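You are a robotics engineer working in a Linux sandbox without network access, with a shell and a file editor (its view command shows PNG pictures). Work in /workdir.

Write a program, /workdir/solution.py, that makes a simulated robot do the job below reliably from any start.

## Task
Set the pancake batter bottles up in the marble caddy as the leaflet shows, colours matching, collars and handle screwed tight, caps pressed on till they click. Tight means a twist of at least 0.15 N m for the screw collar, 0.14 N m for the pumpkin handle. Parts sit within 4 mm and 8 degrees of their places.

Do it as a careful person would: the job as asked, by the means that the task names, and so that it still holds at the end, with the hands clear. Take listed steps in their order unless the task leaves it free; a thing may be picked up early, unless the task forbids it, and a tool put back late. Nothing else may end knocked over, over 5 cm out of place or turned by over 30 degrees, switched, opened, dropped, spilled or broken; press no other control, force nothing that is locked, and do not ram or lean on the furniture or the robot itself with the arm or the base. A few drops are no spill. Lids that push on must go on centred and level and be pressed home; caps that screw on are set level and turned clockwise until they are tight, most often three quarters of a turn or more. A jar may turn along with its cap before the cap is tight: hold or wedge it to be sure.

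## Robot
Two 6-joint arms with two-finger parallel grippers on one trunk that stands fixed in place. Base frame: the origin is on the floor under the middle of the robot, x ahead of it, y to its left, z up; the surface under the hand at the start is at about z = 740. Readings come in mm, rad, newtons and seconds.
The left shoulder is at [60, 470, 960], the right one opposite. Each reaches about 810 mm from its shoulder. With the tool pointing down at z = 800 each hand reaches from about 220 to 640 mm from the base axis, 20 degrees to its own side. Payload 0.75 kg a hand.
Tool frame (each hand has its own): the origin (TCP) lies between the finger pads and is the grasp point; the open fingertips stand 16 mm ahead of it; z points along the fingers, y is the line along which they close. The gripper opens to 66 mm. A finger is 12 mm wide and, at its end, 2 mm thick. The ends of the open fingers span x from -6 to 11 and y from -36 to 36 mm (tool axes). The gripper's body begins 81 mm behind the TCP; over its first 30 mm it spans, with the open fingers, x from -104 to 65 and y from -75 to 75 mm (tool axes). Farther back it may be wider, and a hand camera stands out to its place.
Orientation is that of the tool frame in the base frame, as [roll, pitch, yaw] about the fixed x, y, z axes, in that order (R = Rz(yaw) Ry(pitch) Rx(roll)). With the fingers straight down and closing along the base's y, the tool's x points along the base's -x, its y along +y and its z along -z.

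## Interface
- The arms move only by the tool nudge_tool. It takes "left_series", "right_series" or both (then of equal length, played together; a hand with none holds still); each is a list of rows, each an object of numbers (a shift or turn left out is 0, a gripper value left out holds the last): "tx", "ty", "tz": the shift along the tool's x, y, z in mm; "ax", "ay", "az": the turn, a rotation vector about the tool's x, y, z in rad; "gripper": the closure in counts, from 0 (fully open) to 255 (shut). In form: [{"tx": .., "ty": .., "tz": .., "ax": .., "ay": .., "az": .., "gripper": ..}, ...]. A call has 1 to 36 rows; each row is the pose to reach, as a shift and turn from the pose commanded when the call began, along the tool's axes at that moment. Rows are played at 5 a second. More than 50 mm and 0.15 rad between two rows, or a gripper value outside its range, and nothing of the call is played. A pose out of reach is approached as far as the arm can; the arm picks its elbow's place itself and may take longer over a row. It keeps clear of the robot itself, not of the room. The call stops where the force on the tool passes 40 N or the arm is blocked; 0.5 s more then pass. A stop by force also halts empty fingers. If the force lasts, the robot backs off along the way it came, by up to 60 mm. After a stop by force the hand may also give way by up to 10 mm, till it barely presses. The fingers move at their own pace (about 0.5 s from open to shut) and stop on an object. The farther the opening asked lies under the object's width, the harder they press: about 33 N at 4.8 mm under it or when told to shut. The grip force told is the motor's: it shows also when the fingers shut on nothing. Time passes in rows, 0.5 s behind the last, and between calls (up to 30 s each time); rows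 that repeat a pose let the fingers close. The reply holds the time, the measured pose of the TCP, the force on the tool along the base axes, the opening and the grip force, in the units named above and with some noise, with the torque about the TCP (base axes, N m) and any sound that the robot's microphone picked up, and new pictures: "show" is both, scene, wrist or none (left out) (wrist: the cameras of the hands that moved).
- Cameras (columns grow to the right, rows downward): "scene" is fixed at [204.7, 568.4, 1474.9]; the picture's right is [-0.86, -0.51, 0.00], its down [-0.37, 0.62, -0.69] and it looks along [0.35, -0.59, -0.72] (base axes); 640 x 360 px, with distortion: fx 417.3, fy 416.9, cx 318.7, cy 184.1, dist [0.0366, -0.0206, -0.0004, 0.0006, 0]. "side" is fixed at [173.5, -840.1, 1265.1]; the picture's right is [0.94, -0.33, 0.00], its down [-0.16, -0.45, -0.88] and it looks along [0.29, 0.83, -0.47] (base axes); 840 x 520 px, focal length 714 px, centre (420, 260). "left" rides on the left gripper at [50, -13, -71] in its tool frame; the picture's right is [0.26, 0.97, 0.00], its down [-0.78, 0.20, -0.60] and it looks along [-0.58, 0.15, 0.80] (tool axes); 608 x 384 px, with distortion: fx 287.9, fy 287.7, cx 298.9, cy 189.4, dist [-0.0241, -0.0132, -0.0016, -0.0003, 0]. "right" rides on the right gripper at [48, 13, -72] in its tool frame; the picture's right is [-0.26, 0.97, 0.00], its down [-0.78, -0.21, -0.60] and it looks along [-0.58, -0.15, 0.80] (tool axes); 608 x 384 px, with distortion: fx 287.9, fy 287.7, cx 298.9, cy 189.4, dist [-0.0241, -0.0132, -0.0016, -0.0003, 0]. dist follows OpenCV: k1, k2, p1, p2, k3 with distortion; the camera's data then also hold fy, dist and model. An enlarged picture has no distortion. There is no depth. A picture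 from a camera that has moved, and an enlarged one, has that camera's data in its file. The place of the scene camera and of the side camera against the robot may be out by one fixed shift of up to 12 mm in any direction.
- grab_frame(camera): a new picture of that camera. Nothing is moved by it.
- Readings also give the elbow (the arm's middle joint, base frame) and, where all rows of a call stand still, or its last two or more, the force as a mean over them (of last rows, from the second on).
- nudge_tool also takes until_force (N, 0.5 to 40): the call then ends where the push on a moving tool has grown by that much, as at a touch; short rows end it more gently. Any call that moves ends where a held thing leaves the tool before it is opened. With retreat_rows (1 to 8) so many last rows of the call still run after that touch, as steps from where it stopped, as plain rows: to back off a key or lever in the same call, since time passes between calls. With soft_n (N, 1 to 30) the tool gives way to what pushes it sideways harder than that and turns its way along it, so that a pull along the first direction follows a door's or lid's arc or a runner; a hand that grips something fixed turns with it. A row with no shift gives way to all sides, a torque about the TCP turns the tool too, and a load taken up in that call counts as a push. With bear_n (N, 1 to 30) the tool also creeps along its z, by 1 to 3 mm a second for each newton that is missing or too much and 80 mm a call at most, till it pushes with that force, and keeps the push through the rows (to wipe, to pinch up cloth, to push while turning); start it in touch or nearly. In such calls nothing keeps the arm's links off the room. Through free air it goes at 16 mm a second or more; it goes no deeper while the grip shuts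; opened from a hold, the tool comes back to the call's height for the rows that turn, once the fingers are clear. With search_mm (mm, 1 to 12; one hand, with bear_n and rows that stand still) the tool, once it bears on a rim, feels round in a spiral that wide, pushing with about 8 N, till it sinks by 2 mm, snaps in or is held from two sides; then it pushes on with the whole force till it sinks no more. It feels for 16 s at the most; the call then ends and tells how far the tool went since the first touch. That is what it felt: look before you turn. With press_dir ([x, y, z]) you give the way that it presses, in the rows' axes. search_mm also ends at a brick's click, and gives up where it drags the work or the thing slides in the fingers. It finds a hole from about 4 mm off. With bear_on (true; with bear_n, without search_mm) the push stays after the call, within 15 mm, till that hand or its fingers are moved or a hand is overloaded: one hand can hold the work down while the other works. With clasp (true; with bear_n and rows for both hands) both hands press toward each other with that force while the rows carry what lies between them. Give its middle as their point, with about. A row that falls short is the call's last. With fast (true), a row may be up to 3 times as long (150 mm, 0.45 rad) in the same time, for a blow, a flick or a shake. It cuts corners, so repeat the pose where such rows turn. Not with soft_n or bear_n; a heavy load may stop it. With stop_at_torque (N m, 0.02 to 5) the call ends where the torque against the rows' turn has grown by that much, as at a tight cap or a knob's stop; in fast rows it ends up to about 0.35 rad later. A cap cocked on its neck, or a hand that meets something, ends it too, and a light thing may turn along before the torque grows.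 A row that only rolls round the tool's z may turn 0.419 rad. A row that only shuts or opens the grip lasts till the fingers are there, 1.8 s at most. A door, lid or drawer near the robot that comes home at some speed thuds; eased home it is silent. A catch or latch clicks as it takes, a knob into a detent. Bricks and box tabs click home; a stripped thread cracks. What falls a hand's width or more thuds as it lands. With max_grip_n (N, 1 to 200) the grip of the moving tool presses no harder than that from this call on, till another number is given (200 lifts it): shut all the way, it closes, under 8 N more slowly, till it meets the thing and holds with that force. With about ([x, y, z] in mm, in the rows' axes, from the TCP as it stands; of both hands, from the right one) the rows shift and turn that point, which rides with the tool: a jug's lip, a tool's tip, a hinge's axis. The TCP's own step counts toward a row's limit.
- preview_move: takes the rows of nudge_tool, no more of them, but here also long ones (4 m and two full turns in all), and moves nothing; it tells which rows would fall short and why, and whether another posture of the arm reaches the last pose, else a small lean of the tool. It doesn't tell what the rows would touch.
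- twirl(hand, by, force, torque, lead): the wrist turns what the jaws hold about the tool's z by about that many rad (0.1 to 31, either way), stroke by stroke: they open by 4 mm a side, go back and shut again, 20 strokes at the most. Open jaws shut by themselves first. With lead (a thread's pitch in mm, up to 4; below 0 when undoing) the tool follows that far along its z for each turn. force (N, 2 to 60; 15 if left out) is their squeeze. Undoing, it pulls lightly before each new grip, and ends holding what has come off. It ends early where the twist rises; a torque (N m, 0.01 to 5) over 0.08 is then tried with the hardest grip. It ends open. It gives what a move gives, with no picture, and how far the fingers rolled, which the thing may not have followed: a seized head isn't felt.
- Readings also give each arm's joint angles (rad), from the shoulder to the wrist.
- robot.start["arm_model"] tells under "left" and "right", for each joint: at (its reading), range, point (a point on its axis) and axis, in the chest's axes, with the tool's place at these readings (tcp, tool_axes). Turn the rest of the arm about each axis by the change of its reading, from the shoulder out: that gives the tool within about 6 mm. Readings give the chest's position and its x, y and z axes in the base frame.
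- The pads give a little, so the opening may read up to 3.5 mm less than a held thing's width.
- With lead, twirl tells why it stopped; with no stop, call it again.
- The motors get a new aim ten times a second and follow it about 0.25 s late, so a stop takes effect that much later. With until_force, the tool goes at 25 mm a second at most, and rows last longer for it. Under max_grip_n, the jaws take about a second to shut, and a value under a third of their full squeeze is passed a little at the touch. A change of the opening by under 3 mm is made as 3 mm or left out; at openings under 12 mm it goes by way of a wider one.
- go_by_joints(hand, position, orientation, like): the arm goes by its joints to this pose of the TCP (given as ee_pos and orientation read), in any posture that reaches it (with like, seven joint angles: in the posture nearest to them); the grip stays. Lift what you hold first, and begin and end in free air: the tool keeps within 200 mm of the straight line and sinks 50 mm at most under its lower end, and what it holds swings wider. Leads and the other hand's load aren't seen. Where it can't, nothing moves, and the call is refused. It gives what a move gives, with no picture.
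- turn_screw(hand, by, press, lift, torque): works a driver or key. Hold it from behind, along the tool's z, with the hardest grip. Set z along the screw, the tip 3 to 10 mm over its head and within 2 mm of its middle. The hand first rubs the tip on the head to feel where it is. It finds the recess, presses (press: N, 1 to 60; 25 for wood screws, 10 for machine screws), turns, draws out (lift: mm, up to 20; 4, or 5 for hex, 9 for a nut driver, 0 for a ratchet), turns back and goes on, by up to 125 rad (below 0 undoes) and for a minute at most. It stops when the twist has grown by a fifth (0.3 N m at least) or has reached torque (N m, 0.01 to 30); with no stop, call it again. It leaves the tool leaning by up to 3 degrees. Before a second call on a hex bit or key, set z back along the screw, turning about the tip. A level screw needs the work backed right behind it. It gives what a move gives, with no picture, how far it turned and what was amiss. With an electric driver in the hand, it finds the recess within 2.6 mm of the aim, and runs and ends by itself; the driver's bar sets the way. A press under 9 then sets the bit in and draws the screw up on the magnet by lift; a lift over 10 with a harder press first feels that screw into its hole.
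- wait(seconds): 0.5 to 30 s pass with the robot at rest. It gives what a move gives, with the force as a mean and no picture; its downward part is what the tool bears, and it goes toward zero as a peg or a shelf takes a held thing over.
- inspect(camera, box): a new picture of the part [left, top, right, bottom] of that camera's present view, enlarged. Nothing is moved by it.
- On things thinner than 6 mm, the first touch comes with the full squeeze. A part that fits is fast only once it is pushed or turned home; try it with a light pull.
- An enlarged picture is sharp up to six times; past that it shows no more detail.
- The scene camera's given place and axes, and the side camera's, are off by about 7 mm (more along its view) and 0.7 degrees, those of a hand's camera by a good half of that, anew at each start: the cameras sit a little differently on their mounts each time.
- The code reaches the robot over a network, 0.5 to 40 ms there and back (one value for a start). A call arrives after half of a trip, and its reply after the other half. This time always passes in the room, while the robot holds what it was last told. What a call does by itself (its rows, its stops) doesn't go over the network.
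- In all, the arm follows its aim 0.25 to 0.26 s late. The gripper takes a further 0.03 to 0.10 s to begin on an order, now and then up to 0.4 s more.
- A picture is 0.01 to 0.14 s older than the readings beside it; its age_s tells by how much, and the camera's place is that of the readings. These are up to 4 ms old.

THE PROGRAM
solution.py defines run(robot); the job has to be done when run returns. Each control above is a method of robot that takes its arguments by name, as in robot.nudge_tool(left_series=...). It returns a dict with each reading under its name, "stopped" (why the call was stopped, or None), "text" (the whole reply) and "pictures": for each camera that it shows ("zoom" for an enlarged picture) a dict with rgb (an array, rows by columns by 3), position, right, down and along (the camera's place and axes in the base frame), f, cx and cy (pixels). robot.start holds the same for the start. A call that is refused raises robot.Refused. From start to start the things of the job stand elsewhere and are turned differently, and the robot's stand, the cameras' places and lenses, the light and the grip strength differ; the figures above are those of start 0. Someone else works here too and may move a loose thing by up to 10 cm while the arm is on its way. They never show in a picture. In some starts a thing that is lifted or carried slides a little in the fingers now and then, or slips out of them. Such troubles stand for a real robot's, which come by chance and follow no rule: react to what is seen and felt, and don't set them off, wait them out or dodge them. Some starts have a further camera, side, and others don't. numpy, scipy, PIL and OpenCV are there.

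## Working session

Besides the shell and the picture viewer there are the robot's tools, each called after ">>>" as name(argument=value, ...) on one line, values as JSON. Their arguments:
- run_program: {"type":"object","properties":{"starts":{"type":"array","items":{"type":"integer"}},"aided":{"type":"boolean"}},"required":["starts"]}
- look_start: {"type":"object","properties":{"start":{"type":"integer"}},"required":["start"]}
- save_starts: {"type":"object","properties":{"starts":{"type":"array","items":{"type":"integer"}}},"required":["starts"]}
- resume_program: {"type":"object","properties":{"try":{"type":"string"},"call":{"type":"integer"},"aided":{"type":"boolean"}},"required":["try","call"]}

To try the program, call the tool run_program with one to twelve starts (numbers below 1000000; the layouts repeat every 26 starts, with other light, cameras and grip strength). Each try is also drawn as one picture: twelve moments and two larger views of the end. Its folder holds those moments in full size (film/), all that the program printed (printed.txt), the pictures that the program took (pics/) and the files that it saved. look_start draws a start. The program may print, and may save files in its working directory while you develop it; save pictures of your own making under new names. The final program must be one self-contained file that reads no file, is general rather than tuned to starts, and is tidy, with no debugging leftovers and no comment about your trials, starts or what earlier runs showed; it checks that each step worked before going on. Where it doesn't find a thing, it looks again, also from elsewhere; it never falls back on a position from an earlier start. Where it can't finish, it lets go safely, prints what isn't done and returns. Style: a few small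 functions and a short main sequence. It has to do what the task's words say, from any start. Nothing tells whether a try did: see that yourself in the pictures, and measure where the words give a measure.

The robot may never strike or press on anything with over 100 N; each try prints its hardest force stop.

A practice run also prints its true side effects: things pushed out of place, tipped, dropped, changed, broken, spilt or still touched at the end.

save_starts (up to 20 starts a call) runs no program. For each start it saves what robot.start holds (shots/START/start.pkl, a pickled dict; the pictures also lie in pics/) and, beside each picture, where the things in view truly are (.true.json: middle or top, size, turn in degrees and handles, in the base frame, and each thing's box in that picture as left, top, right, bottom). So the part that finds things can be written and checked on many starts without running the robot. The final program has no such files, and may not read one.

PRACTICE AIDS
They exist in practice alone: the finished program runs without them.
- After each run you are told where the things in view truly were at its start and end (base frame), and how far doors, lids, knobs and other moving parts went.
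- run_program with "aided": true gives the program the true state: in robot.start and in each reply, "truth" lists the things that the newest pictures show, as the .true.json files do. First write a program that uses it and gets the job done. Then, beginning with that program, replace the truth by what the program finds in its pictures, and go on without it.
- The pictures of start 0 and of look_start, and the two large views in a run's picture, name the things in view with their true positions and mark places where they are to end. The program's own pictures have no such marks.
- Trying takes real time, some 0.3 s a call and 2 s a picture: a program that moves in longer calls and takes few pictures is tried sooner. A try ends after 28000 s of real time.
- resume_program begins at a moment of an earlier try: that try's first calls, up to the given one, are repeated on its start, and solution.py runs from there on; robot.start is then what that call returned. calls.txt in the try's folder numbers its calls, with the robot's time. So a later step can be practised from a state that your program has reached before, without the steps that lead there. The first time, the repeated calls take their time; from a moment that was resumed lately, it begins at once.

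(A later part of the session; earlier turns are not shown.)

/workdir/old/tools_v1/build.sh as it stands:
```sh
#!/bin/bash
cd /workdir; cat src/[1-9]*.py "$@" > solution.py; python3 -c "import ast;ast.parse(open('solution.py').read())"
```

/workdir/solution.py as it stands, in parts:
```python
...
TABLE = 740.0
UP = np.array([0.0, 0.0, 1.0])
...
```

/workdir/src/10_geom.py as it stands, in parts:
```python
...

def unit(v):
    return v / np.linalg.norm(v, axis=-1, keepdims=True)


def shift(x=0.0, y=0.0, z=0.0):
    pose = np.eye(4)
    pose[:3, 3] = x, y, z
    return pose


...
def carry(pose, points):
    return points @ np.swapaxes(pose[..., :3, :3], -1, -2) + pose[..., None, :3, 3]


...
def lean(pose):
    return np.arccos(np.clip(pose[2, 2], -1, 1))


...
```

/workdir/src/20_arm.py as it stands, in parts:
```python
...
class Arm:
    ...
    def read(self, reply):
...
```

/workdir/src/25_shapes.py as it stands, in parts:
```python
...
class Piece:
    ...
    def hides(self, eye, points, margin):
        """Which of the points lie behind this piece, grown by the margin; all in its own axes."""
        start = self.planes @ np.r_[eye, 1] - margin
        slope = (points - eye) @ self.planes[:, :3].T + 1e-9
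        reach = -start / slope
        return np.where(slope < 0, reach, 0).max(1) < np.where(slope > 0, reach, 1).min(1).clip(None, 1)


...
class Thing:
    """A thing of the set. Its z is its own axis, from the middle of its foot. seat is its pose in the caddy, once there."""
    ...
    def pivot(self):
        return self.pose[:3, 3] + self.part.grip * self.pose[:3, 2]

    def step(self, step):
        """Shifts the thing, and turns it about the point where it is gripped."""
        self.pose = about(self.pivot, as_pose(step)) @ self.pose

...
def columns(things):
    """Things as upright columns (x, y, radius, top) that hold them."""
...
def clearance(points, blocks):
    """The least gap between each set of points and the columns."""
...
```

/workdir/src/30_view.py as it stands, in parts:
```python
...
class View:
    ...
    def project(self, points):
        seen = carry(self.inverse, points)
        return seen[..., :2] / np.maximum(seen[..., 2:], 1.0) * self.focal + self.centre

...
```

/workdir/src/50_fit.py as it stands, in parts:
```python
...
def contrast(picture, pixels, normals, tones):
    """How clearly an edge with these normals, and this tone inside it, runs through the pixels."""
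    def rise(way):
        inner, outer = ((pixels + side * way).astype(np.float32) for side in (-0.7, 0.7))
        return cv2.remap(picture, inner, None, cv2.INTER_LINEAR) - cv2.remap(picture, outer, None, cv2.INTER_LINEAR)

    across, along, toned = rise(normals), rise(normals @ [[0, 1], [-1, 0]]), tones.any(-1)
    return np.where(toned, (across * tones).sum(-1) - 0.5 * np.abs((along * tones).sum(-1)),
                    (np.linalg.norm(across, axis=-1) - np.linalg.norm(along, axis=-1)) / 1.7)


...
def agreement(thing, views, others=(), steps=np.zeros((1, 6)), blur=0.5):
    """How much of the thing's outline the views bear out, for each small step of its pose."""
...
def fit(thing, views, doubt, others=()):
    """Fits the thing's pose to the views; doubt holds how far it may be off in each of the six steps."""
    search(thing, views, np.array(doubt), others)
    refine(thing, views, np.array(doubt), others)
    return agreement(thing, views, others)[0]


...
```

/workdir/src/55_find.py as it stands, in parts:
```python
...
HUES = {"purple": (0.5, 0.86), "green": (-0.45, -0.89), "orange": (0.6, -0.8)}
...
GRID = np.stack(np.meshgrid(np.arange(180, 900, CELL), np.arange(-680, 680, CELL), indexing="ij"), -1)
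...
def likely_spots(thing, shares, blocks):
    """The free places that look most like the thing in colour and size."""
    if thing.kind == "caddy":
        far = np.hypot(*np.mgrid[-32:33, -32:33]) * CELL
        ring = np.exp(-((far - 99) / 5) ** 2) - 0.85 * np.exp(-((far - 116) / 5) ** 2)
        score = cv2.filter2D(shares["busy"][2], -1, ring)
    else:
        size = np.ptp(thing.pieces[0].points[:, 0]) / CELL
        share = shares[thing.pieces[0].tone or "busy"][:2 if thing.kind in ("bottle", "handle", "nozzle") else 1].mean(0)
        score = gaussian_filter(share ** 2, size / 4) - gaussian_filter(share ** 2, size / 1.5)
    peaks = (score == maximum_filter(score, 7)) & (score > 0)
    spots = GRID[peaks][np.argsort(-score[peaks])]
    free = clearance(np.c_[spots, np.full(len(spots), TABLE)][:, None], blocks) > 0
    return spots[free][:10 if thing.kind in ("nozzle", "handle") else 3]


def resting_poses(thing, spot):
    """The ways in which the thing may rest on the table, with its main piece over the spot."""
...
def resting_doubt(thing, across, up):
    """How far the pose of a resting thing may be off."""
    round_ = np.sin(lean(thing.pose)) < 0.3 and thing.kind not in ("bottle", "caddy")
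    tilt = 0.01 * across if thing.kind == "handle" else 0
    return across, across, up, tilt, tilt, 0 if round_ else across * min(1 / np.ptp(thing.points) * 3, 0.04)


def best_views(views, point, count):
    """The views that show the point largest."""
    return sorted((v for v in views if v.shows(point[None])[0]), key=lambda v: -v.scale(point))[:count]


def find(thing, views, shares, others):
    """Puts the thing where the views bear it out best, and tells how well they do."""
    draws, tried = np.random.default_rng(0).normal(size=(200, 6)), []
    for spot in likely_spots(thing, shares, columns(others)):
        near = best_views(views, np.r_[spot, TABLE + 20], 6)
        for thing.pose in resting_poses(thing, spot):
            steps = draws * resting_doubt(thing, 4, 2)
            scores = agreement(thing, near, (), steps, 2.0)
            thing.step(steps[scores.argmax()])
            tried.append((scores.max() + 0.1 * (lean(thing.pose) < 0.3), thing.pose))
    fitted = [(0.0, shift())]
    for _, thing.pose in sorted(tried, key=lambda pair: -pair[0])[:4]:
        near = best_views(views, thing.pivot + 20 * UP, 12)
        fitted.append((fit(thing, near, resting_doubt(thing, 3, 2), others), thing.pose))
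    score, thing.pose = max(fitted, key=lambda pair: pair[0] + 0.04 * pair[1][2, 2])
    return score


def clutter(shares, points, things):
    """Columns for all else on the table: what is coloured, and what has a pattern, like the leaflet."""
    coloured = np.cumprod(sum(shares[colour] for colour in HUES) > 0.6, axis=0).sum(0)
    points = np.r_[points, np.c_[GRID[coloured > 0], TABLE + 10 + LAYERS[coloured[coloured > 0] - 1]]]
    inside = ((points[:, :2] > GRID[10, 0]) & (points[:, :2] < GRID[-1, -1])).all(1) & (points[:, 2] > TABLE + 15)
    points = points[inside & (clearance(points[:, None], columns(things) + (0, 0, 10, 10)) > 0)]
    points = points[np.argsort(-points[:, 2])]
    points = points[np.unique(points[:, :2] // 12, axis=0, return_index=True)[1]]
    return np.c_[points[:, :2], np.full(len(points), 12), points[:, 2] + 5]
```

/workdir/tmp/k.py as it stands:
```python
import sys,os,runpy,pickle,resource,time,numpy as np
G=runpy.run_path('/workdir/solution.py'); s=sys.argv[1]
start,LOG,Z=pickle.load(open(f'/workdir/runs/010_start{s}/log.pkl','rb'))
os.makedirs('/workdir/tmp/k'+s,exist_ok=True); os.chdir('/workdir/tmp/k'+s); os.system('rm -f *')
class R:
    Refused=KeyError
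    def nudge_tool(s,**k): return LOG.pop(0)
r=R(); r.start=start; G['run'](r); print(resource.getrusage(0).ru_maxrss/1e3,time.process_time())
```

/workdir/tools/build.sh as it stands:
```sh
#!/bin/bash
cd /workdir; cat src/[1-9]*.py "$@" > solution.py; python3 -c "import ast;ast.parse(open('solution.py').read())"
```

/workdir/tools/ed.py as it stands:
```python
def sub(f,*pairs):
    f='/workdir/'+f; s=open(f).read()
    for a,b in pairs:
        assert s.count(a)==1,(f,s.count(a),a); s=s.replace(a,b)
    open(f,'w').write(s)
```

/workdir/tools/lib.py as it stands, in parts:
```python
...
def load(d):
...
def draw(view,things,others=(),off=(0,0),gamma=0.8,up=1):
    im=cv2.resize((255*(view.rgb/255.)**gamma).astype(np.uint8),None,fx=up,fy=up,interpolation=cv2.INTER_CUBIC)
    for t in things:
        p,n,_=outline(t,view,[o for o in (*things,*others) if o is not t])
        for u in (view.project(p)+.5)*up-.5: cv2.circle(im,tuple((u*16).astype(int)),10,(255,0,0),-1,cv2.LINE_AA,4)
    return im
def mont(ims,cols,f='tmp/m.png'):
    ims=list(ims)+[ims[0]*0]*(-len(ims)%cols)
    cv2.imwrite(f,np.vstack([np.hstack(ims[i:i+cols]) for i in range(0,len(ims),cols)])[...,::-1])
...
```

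View /workdir/tmp/m.png

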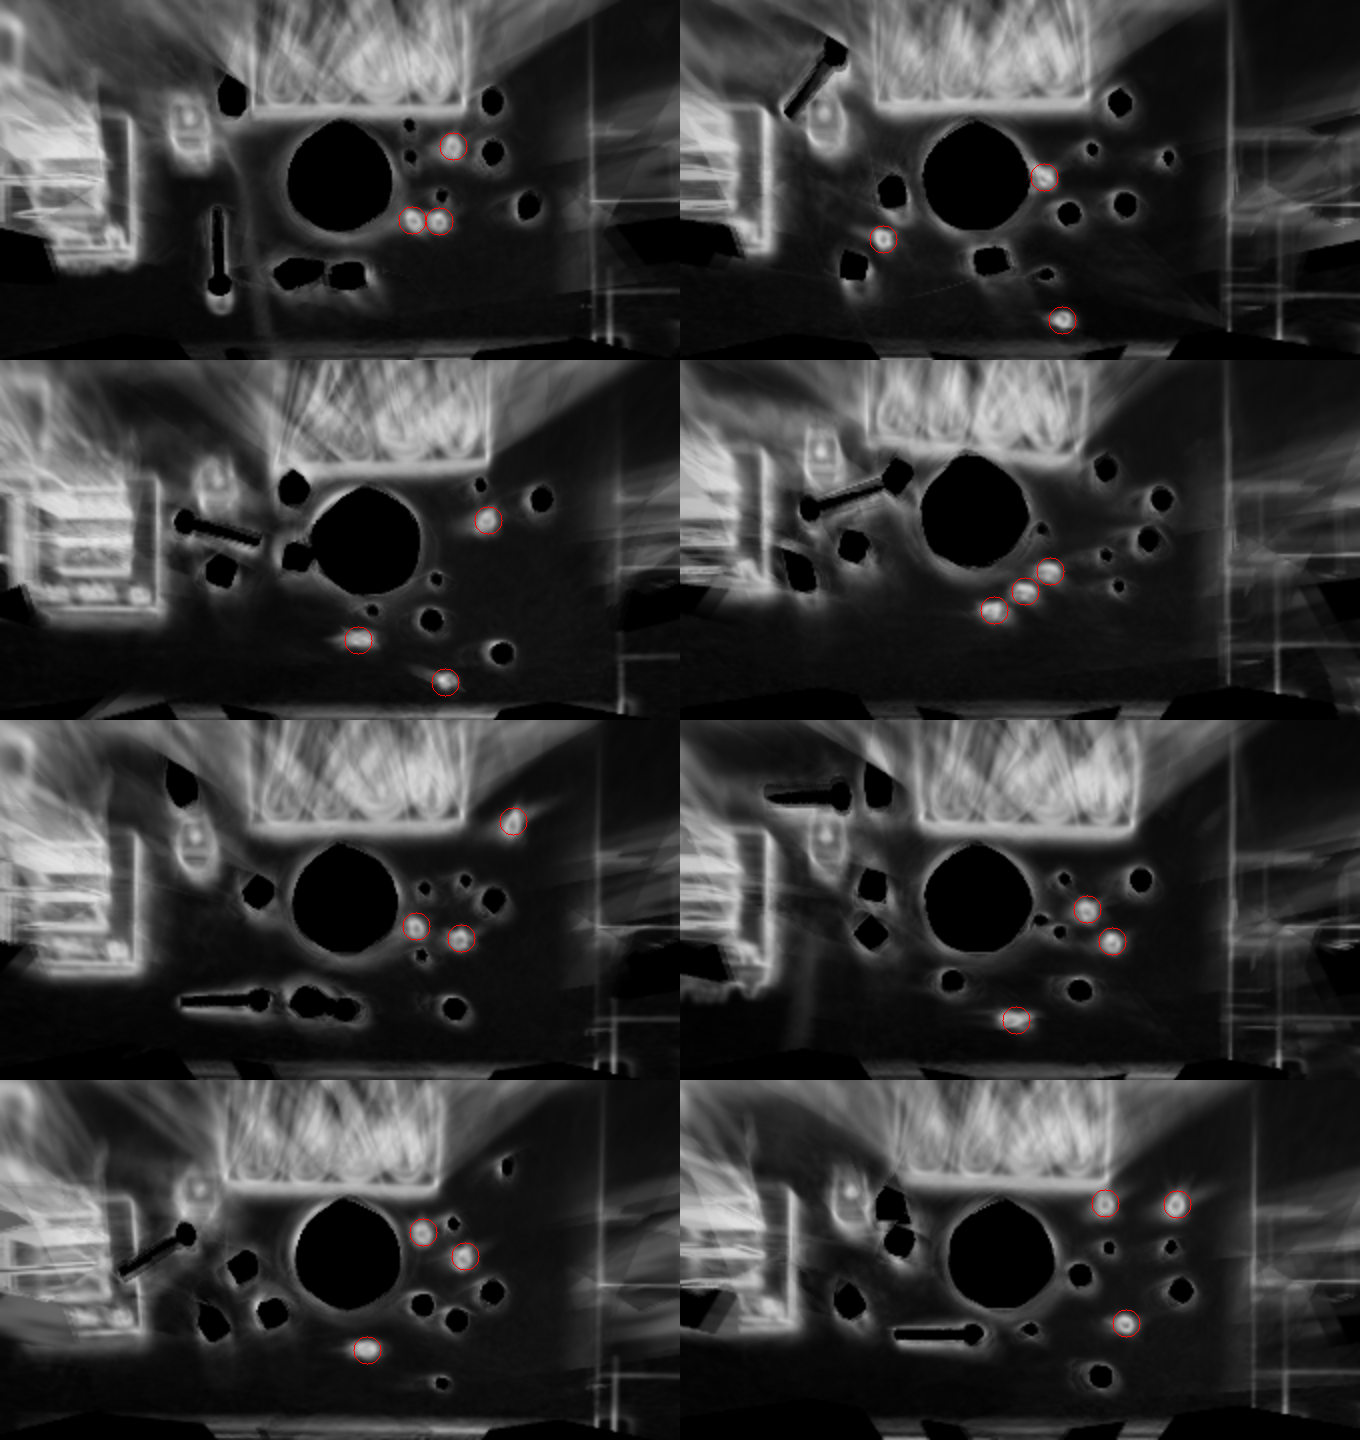

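```bash
cd /workdir && python3 - <<'E'
exec(open('tools/ed.py').read())
sub('src/50_fit.py',('''    across, along, toned = rise(normals), rise(normals @ [[0, 1], [-1, 0]]), tones.any(-1)
    return np.where(toned, (across * tones).sum(-1) - 0.5 * np.abs((along * tones).sum(-1)),
                    (np.linalg.norm(across, axis=-1) - np.linalg.norm(along, axis=-1)) / 1.7)
''','''    across, along, tones = rise(normals), rise(normals @ [[0, 1], [-1, 0]]), tones.astype(np.float32)
    return np.where(tones.any(-1), dot(across, tones) - 0.5 * np.abs(dot(along, tones)),
                    (np.sqrt(dot(across, across)) - np.sqrt(dot(along, along))) / 1.7)
'''),('''        inner, outer = ((pixels + side * way).astype(np.float32) for side in (-0.7, 0.7))
''','''        inner, outer = (np.add(pixels, side * way, dtype=np.float32) for side in (-0.7, 0.7))
'''))
sub('src/10_geom.py',('''def unit(v):
    return v / np.linalg.norm(v, axis=-1, keepdims=True)
''','''def dot(a, b):
    return sum(a[..., i] * b[..., i] for i in range(a.shape[-1]))


def unit(v):
    return v / np.sqrt(dot(v, v))[..., None]
'''))
sub('src/55_find.py',('''        fitted.append((fit(thing, near, resting_doubt(thing, 3, 2), others), thing.pose))
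''','''        score = fit(thing, near, resting_doubt(thing, 3, 2), others)
        fitted.append((score * (clearance(carry(thing.pose, thing.pieces[0].middle[None]), blocks) > 0), thing.pose))
'''),('''    draws, tried = np.random.default_rng(0).normal(size=(200, 6)), []
    for spot in likely_spots(thing, shares, columns(others)):''','''    draws, blocks, tried = np.random.default_rng(0).normal(size=(200, 6)), columns(others), []
    for spot in likely_spots(thing, shares, blocks):'''),
('''[:10 if thing.kind in ("nozzle", "handle") else 3]''','''[:7 if thing.kind in ("nozzle", "handle") else 3]'''))
sub('src/25_shapes.py',('''        slope = (points - eye) @ self.planes[:, :3].T + 1e-9
        reach = -start / slope
        return np.where(slope < 0, reach, 0).max(1) < np.where(slope > 0, reach, 1).min(1).clip(None, 1)
''','''        slope = self.planes[:, :3] @ (points - eye).T + 1e-9
        reach = -start[:, None] / slope
        return np.where(slope < 0, reach, 0).max(0) < np.where(slope > 0, reach, 1).min(0).clip(None, 1)
'''))
E
tools/build.sh tools/dev.py; for p in "5 1" "2 3" "0 4" "6 7"; do for s in $p; do python3 tmp/k.py $s | tail -1 & done; wait; done; for s in 0 1 2 3 4 5 6 7; do sed -n '12,15p' tmp/k$s/log.txt | tr -s ' ' | tr '\n' ' '; echo; done
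```

```text
305.756 54.161056108
304.276 56.505944366
303.58 57.370921261
306.044 57.783762892
311.372 51.359756587
301.58 52.629799535
298.068 56.455144468
301.444 57.527593999
 handle [479. 244. 747.] lean 85 score 0.96  nozzle [ 461. -147. 740.] lean 0 score 0.52  nozzle [ 609. -227. 740.] lean 0 score 0.50  nozzle [ 459. -199. 740.] lean 0 score 0.49 
 handle [668. 462. 753.] lean 87 score 0.48  nozzle [424. 275. 740.] lean 0 score 0.66  nozzle [545. -49. 740.] lean 0 score 0.51  nozzle [258. -84. 740.] lean 0 score 0.45 
 handle [540. 160. 748.] lean 85 score 0.78  nozzle [338. -39. 740.] lean 0 score 0.56  nozzle [ 256. -214. 740.] lean 0 score 0.55  nozzle [ 579. -297. 740.] lean 0 score 0.55 
 handle [661. 281. 744.] lean 84 score 0.73  nozzle [437. -12. 740.] lean 0 score 0.51  nozzle [399. 50. 740.] lean 0 score 0.49  nozzle [478. -62. 740.] lean 0 score 0.49 
 handle [335. 313. 749.] lean 86 score 0.93  nozzle [ 696. -350. 740.] lean 0 score 0.62  nozzle [ 462. -243. 740.] lean 0 score 0.56  nozzle [ 486. -152. 740.] lean 0 score 0.51 
 handle [754. 506. 745.] lean 84 score 0.81  nozzle [ 454. -185. 740.] lean 0 score 0.56  nozzle [299. 10. 740.] lean 0 score 0.55  nozzle [ 518. -135. 740.] lean 0 score 0.55 
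 handle [499. 429. 772.] lean 94 score 0.84  nozzle [359. -52. 740.] lean 0 score 0.61  nozzle [ 543. -250. 740.] lean 0 score 0.57  nozzle [ 592. -167. 740.] lean 0 score 0.53 
 handle [390. 246. 750.] lean 86 score 0.96  nozzle [ 650. -315. 740.] lean 0 score 0.58  nozzle [ 411. -212. 740.] lean 0 score 0.56  nozzle [451. 500. 740.] lean 0 score 0.28 
```

```bash
cd /workdir && python3 - <<'E'
exec(open('tools/ed.py').read())
s=open('src/55_find.py').read()
a=s.index('def find('); b=s.index('def clutter(')
s=s[:a]+'''def try_spot(thing, spot, views, others):
    """The two likeliest ways in which the thing rests at the spot, each with how well the views bear it out."""
    draws, near, tried = np.random.default_rng(0).normal(size=(200, 6)), best_views(views, np.r_[spot, TABLE + 20], 6), []
    for thing.pose in resting_poses(thing, spot):
        steps = draws * resting_doubt(thing, 4, 2)
        scores = agreement(thing, near, (), steps, 2.0)
        thing.step(steps[scores.argmax()])
        tried.append((scores.max() + 0.1 * (lean(thing.pose) < 0.3), thing.pose))
    for _, thing.pose in sorted(tried, key=lambda pair: -pair[0])[:2]:
        score = fit(thing, best_views(views, thing.pivot + 20 * UP, 12), resting_doubt(thing, 3, 2), others)
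        yield score * (clearance(carry(thing.pose, thing.pieces[0].middle[None]), columns(others)) > 0), thing.pose


def find(thing, views, shares, others):
    """Puts the thing where the views bear it out best, and tells how well they do."""
    found = [(0.0, shift())]
    for spot in likely_spots(thing, shares, columns(others)):
        found += try_spot(thing, spot, views, others)
        if max(score for score, _ in found) > (0.45 if thing.kind == "nozzle" else 0.65):
            break
    score, thing.pose = max(found, key=lambda pair: pair[0] + 0.04 * pair[1][2, 2])
    return score


'''+s[b:]
s=s.replace('''[:7 if thing.kind in ("nozzle", "handle") else 3]''','''[:20 if thing.kind == "nozzle" else 8]''')
open('src/55_find.py','w').write(s)
E
tools/build.sh tools/dev.py; for p in "5 1" "2 3" "0 4" "6 7"; do for s in $p; do python3 tmp/k.py $s | tail -1 & done; wait; done; for s in 0 1 2 3 4 5 6 7; do sed -n '2,11p' tmp/k$s/log.txt | awk '{printf "%s ",$NF}';  sed -n '12,15p' tmp/k$s/log.txt | tr -s ' ' | tr '\n' ' '; echo; done
```

```text
300.0 37.631996047
310.752 40.000369921
301.916 38.385005618
307.056 38.88550191
296.9 37.616795714
301.992 38.9981794
299.716 39.846150562
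312.136 49.170859812
0.91 0.82 0.82 0.82 0.93 0.94 0.95 0.85 0.91 0.92  handle [479. 244. 747.] lean 85 score 0.96  nozzle [ 461. -147. 740.] lean 0 score 0.52  nozzle [ 459. -199. 740.] lean 0 score 0.49  nozzle [ 609. -227. 740.] lean 0 score 0.50 
0.91 0.86 0.81 0.86 0.94 0.95 0.96 0.80 0.91 0.93  handle [668. 462. 753.] lean 87 score 0.48  nozzle [424. 275. 740.] lean 0 score 0.66  nozzle [258. -84. 740.] lean 0 score 0.45  nozzle [545. -49. 740.] lean 0 score 0.51 
0.87 0.81 0.78 0.87 0.94 0.92 0.94 0.87 0.89 0.94  handle [540. 160. 747.] lean 85 score 0.78  nozzle [ 256. -214. 740.] lean 0 score 0.55  nozzle [338. -39. 740.] lean 0 score 0.56  nozzle [ 579. -297. 740.] lean 0 score 0.55 
0.90 0.84 0.83 0.83 0.92 0.93 0.97 0.88 0.90 0.95  handle [661. 281. 744.] lean 84 score 0.73  nozzle [399. 50. 740.] lean 0 score 0.49  nozzle [437. -12. 740.] lean 0 score 0.51  nozzle [478. -62. 740.] lean 0 score 0.49 
0.92 0.78 0.85 0.90 0.90 0.94 0.97 0.91 0.92 0.93  handle [335. 313. 749.] lean 86 score 0.93  nozzle [ 696. -350. 740.] lean 0 score 0.62  nozzle [ 462. -243. 740.] lean 0 score 0.56  nozzle [ 486. -152. 740.] lean 0 score 0.51 
0.92 0.82 0.81 0.87 0.95 0.95 0.97 0.89 0.93 0.93  handle [754. 506. 745.] lean 84 score 0.81  nozzle [ 454. -185. 740.] lean 0 score 0.56  nozzle [ 518. -135. 740.] lean 0 score 0.55  nozzle [299. 10. 740.] lean 0 score 0.55 
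0.90 0.84 0.87 0.89 0.93 0.94 0.95 0.83 0.86 0.92  handle [499. 429. 772.] lean 94 score 0.84  nozzle [359. -52. 740.] lean 0 score 0.61  nozzle [ 543. -250. 740.] lean 0 score 0.57  nozzle [ 593. -167. 740.] lean 0 score 0.52 
0.91 0.68 0.86 0.85 0.95 0.92 0.95 0.88 0.86 0.94  handle [391. 246. 749.] lean 86 score 0.96  nozzle [ 411. -212. 740.] lean 0 score 0.56  nozzle [ 650. -315. 740.] lean 0 score 0.58  nozzle [ 707. -170. 753.] lean 104 score 0.36 
```

```bash
cd /workdir && cat > tmp/d5.py <<'E'
exec(open('/workdir/tools/lib.py').read())
s=7; arms,views,zs,truth=load(f'runs/010_start{s}'); views=views[2:]
T=[Thing(*x) for x in pickle.load(open(f'tmp/known{s}.pkl','rb'))]; sh,N=pickle.load(open(f'tmp/sh{s}.pkl','rb')); t=Thing('nozzle'); print(N)
S=likely_spots(t,sh,columns(T)); print(S.tolist())
for sp in [S[np.linalg.norm(S-N[2],axis=1).argmin()],N[2]]:
    print(sp,[(round(a,2),P[:3,3],lean(P)) for a,P in try_spot(t,sp,views,T)])
t.pose=shift(*N[2],740); near=best_views(views,t.pivot,12); print(fit(t,near,resting_doubt(t,2,2),T),t.pose[:3,3]); ims=[]
for v in near:
    u=v.project(t.pivot[None]-15*UP)[0]; im=draw(v,[t],T,up=3); ims.append(cv2.getRectSubPix(im,(240,240),tuple(u*3)))
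mont(ims,6)
E
python3 tmp/d5.py
```

```text
[[ 651.  -314.7]
 [ 412.  -212.7]
 [ 652.  -171.7]]
[[416.0, -212.0], [656.0, 452.0], [608.0, 524.0], [552.0, 580.0], [636.0, -308.0], [676.0, 336.0], [448.0, 500.0], [660.0, -316.0], [480.0, 452.0], [660.0, 532.0], [608.0, 452.0], [496.0, 528.0], [636.0, -172.0], [536.0, 244.0], [548.0, 520.0], [612.0, 564.0], [612.0, 356.0], [644.0, 304.0], [492.0, 564.0], [632.0, 368.0]]
[ 636. -172.] [(np.float64(0.56), array([ 650.39, -172.5 ,  743.71]), np.float64(0.0)), (np.float64(0.27), array([ 643.79, -174.53,  752.49]), np.float64(1.815142427835474))]
[ 652.  -171.7] [(np.float64(0.56), array([ 650.38, -172.52,  743.71]), np.float64(0.0)), (np.float64(0.34), array([ 646.59, -171.76,  750.44]), np.float64(1.8151424256722162))]
0.5567515656834207 [ 650.43 -172.51  743.69]
```

View /workdir/tmp/m.png

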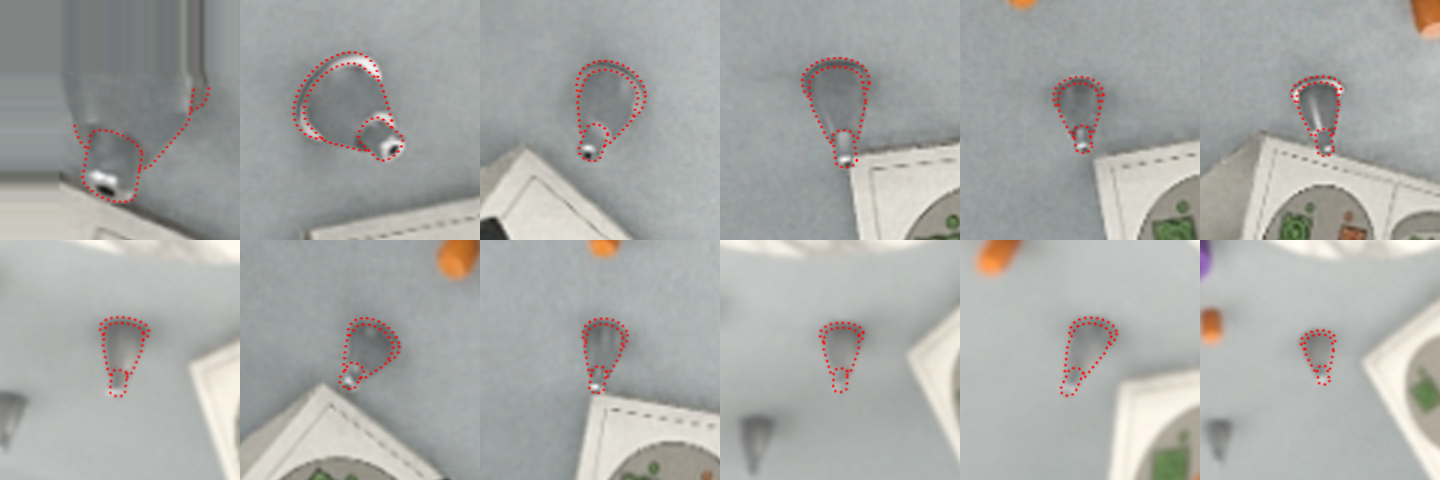

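```bash
cd /workdir && cat > tmp/d6.py <<'E'
exec(open('/workdir/tools/lib.py').read())
from scipy.ndimage import median_filter,percentile_filter,grey_opening
def ranks(f):
    out=[]
    for s in range(8):
        sh,N=pickle.load(open(f'tmp/sh{s}.pkl','rb')); score=f(sh); peaks=(score==maximum_filter(score,7))&(score>0); S=GRID[peaks][np.argsort(-score[peaks])]
        d=np.linalg.norm(S[:,None]-N,axis=2); out.append(f'{d.argmin(0).max()}/{d.min(0).max():.0f}')
    return ' '.join(out)
g=gaussian_filter
col=lambda sh:sum(sh[c] for c in HUES)[:2].mean(0)
b=lambda sh:sh['busy'][:2].mean(0)
print('old',ranks(lambda sh:g(b(sh)**2,1.6)-g(b(sh)**2,4.3)))
for s1,s2 in((2.5,6),(3,8),(2.5,10)):
  for k in(0,1,2): print(s1,s2,k,ranks(lambda sh:g(b(sh),s1)-g(b(sh),s2)-k*g(col(sh),s1)))
for s1,m in((2,17),(2.5,21),(2.5,31)):
  for k in(0,1): print('med',s1,m,k,ranks(lambda sh:g(b(sh),s1)-median_filter(b(sh),m)-k*g(col(sh),s1)))
E
python3 tmp/d6.py
```

```text
old 4/10 3/8 3/14 2/4 2/8 4/7 4/8 12/16
2.5 6 0 2/3 2/4 2/6 2/3 2/5 2/5 2/4 3/12
2.5 6 1 2/3 2/4 2/6 2/3 2/5 2/5 2/4 2/12
2.5 6 2 2/3 2/4 2/6 2/3 2/5 2/5 2/4 2/12
3 8 0 2/7 2/4 2/6 2/3 2/6 2/5 2/4 2/8
3 8 1 2/7 2/4 2/6 2/3 2/6 2/5 2/4 2/8
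3 8 2 2/7 2/4 2/6 2/3 2/6 2/5 2/4 2/8
2.5 10 0 2/6 2/4 2/6 2/3 2/6 2/5 2/7 2/8
2.5 10 1 2/6 2/4 2/6 2/3 2/6 2/5 2/7 2/8
2.5 10 2 2/6 2/4 2/6 2/3 2/6 2/5 2/7 2/8
med 2 17 0 4/10 4/17 2/18 2/13 2/8 4/7 2/4 7/16
med 2 17 1 4/10 2/17 2/18 2/13 2/8 3/7 2/4 4/16
med 2.5 21 0 3/3 2/4 2/14 2/9 2/6 3/7 2/4 3/12
med 2.5 21 1 3/3 2/4 2/14 2/9 2/6 3/7 2/4 2/12
med 2.5 31 0 3/7 2/4 2/6 2/3 2/6 2/5 2/7 2/8
med 2.5 31 1 2/7 2/4 2/6 2/3 2/6 2/5 2/7 2/8
```

```bash
cd /workdir; ls; wc -l src/*.py tools/*.py
```

```text
old
pics
runs
shots
solution.py
src
start0
tmp
tools
   85 src/10_geom.py
  171 src/20_arm.py
  134 src/25_shapes.py
   74 src/30_view.py
   70 src/40_calib.py
  108 src/50_fit.py
  104 src/55_find.py
  118 src/60_plan.py
  144 src/70_cell.py
  251 src/80_steps.py
   57 src/90_main.py
   68 tools/ba.py
   28 tools/camerr.py
  136 tools/dev.py
    5 tools/ed.py
   53 tools/fake.py
    5 tools/fr.py
   18 tools/grip.py
   48 tools/kfit.py
   12 tools/layouts.py
   52 tools/lib.py
   12 tools/mont.py
   11 tools/off.py
   17 tools/prof.py
 1781 total
```

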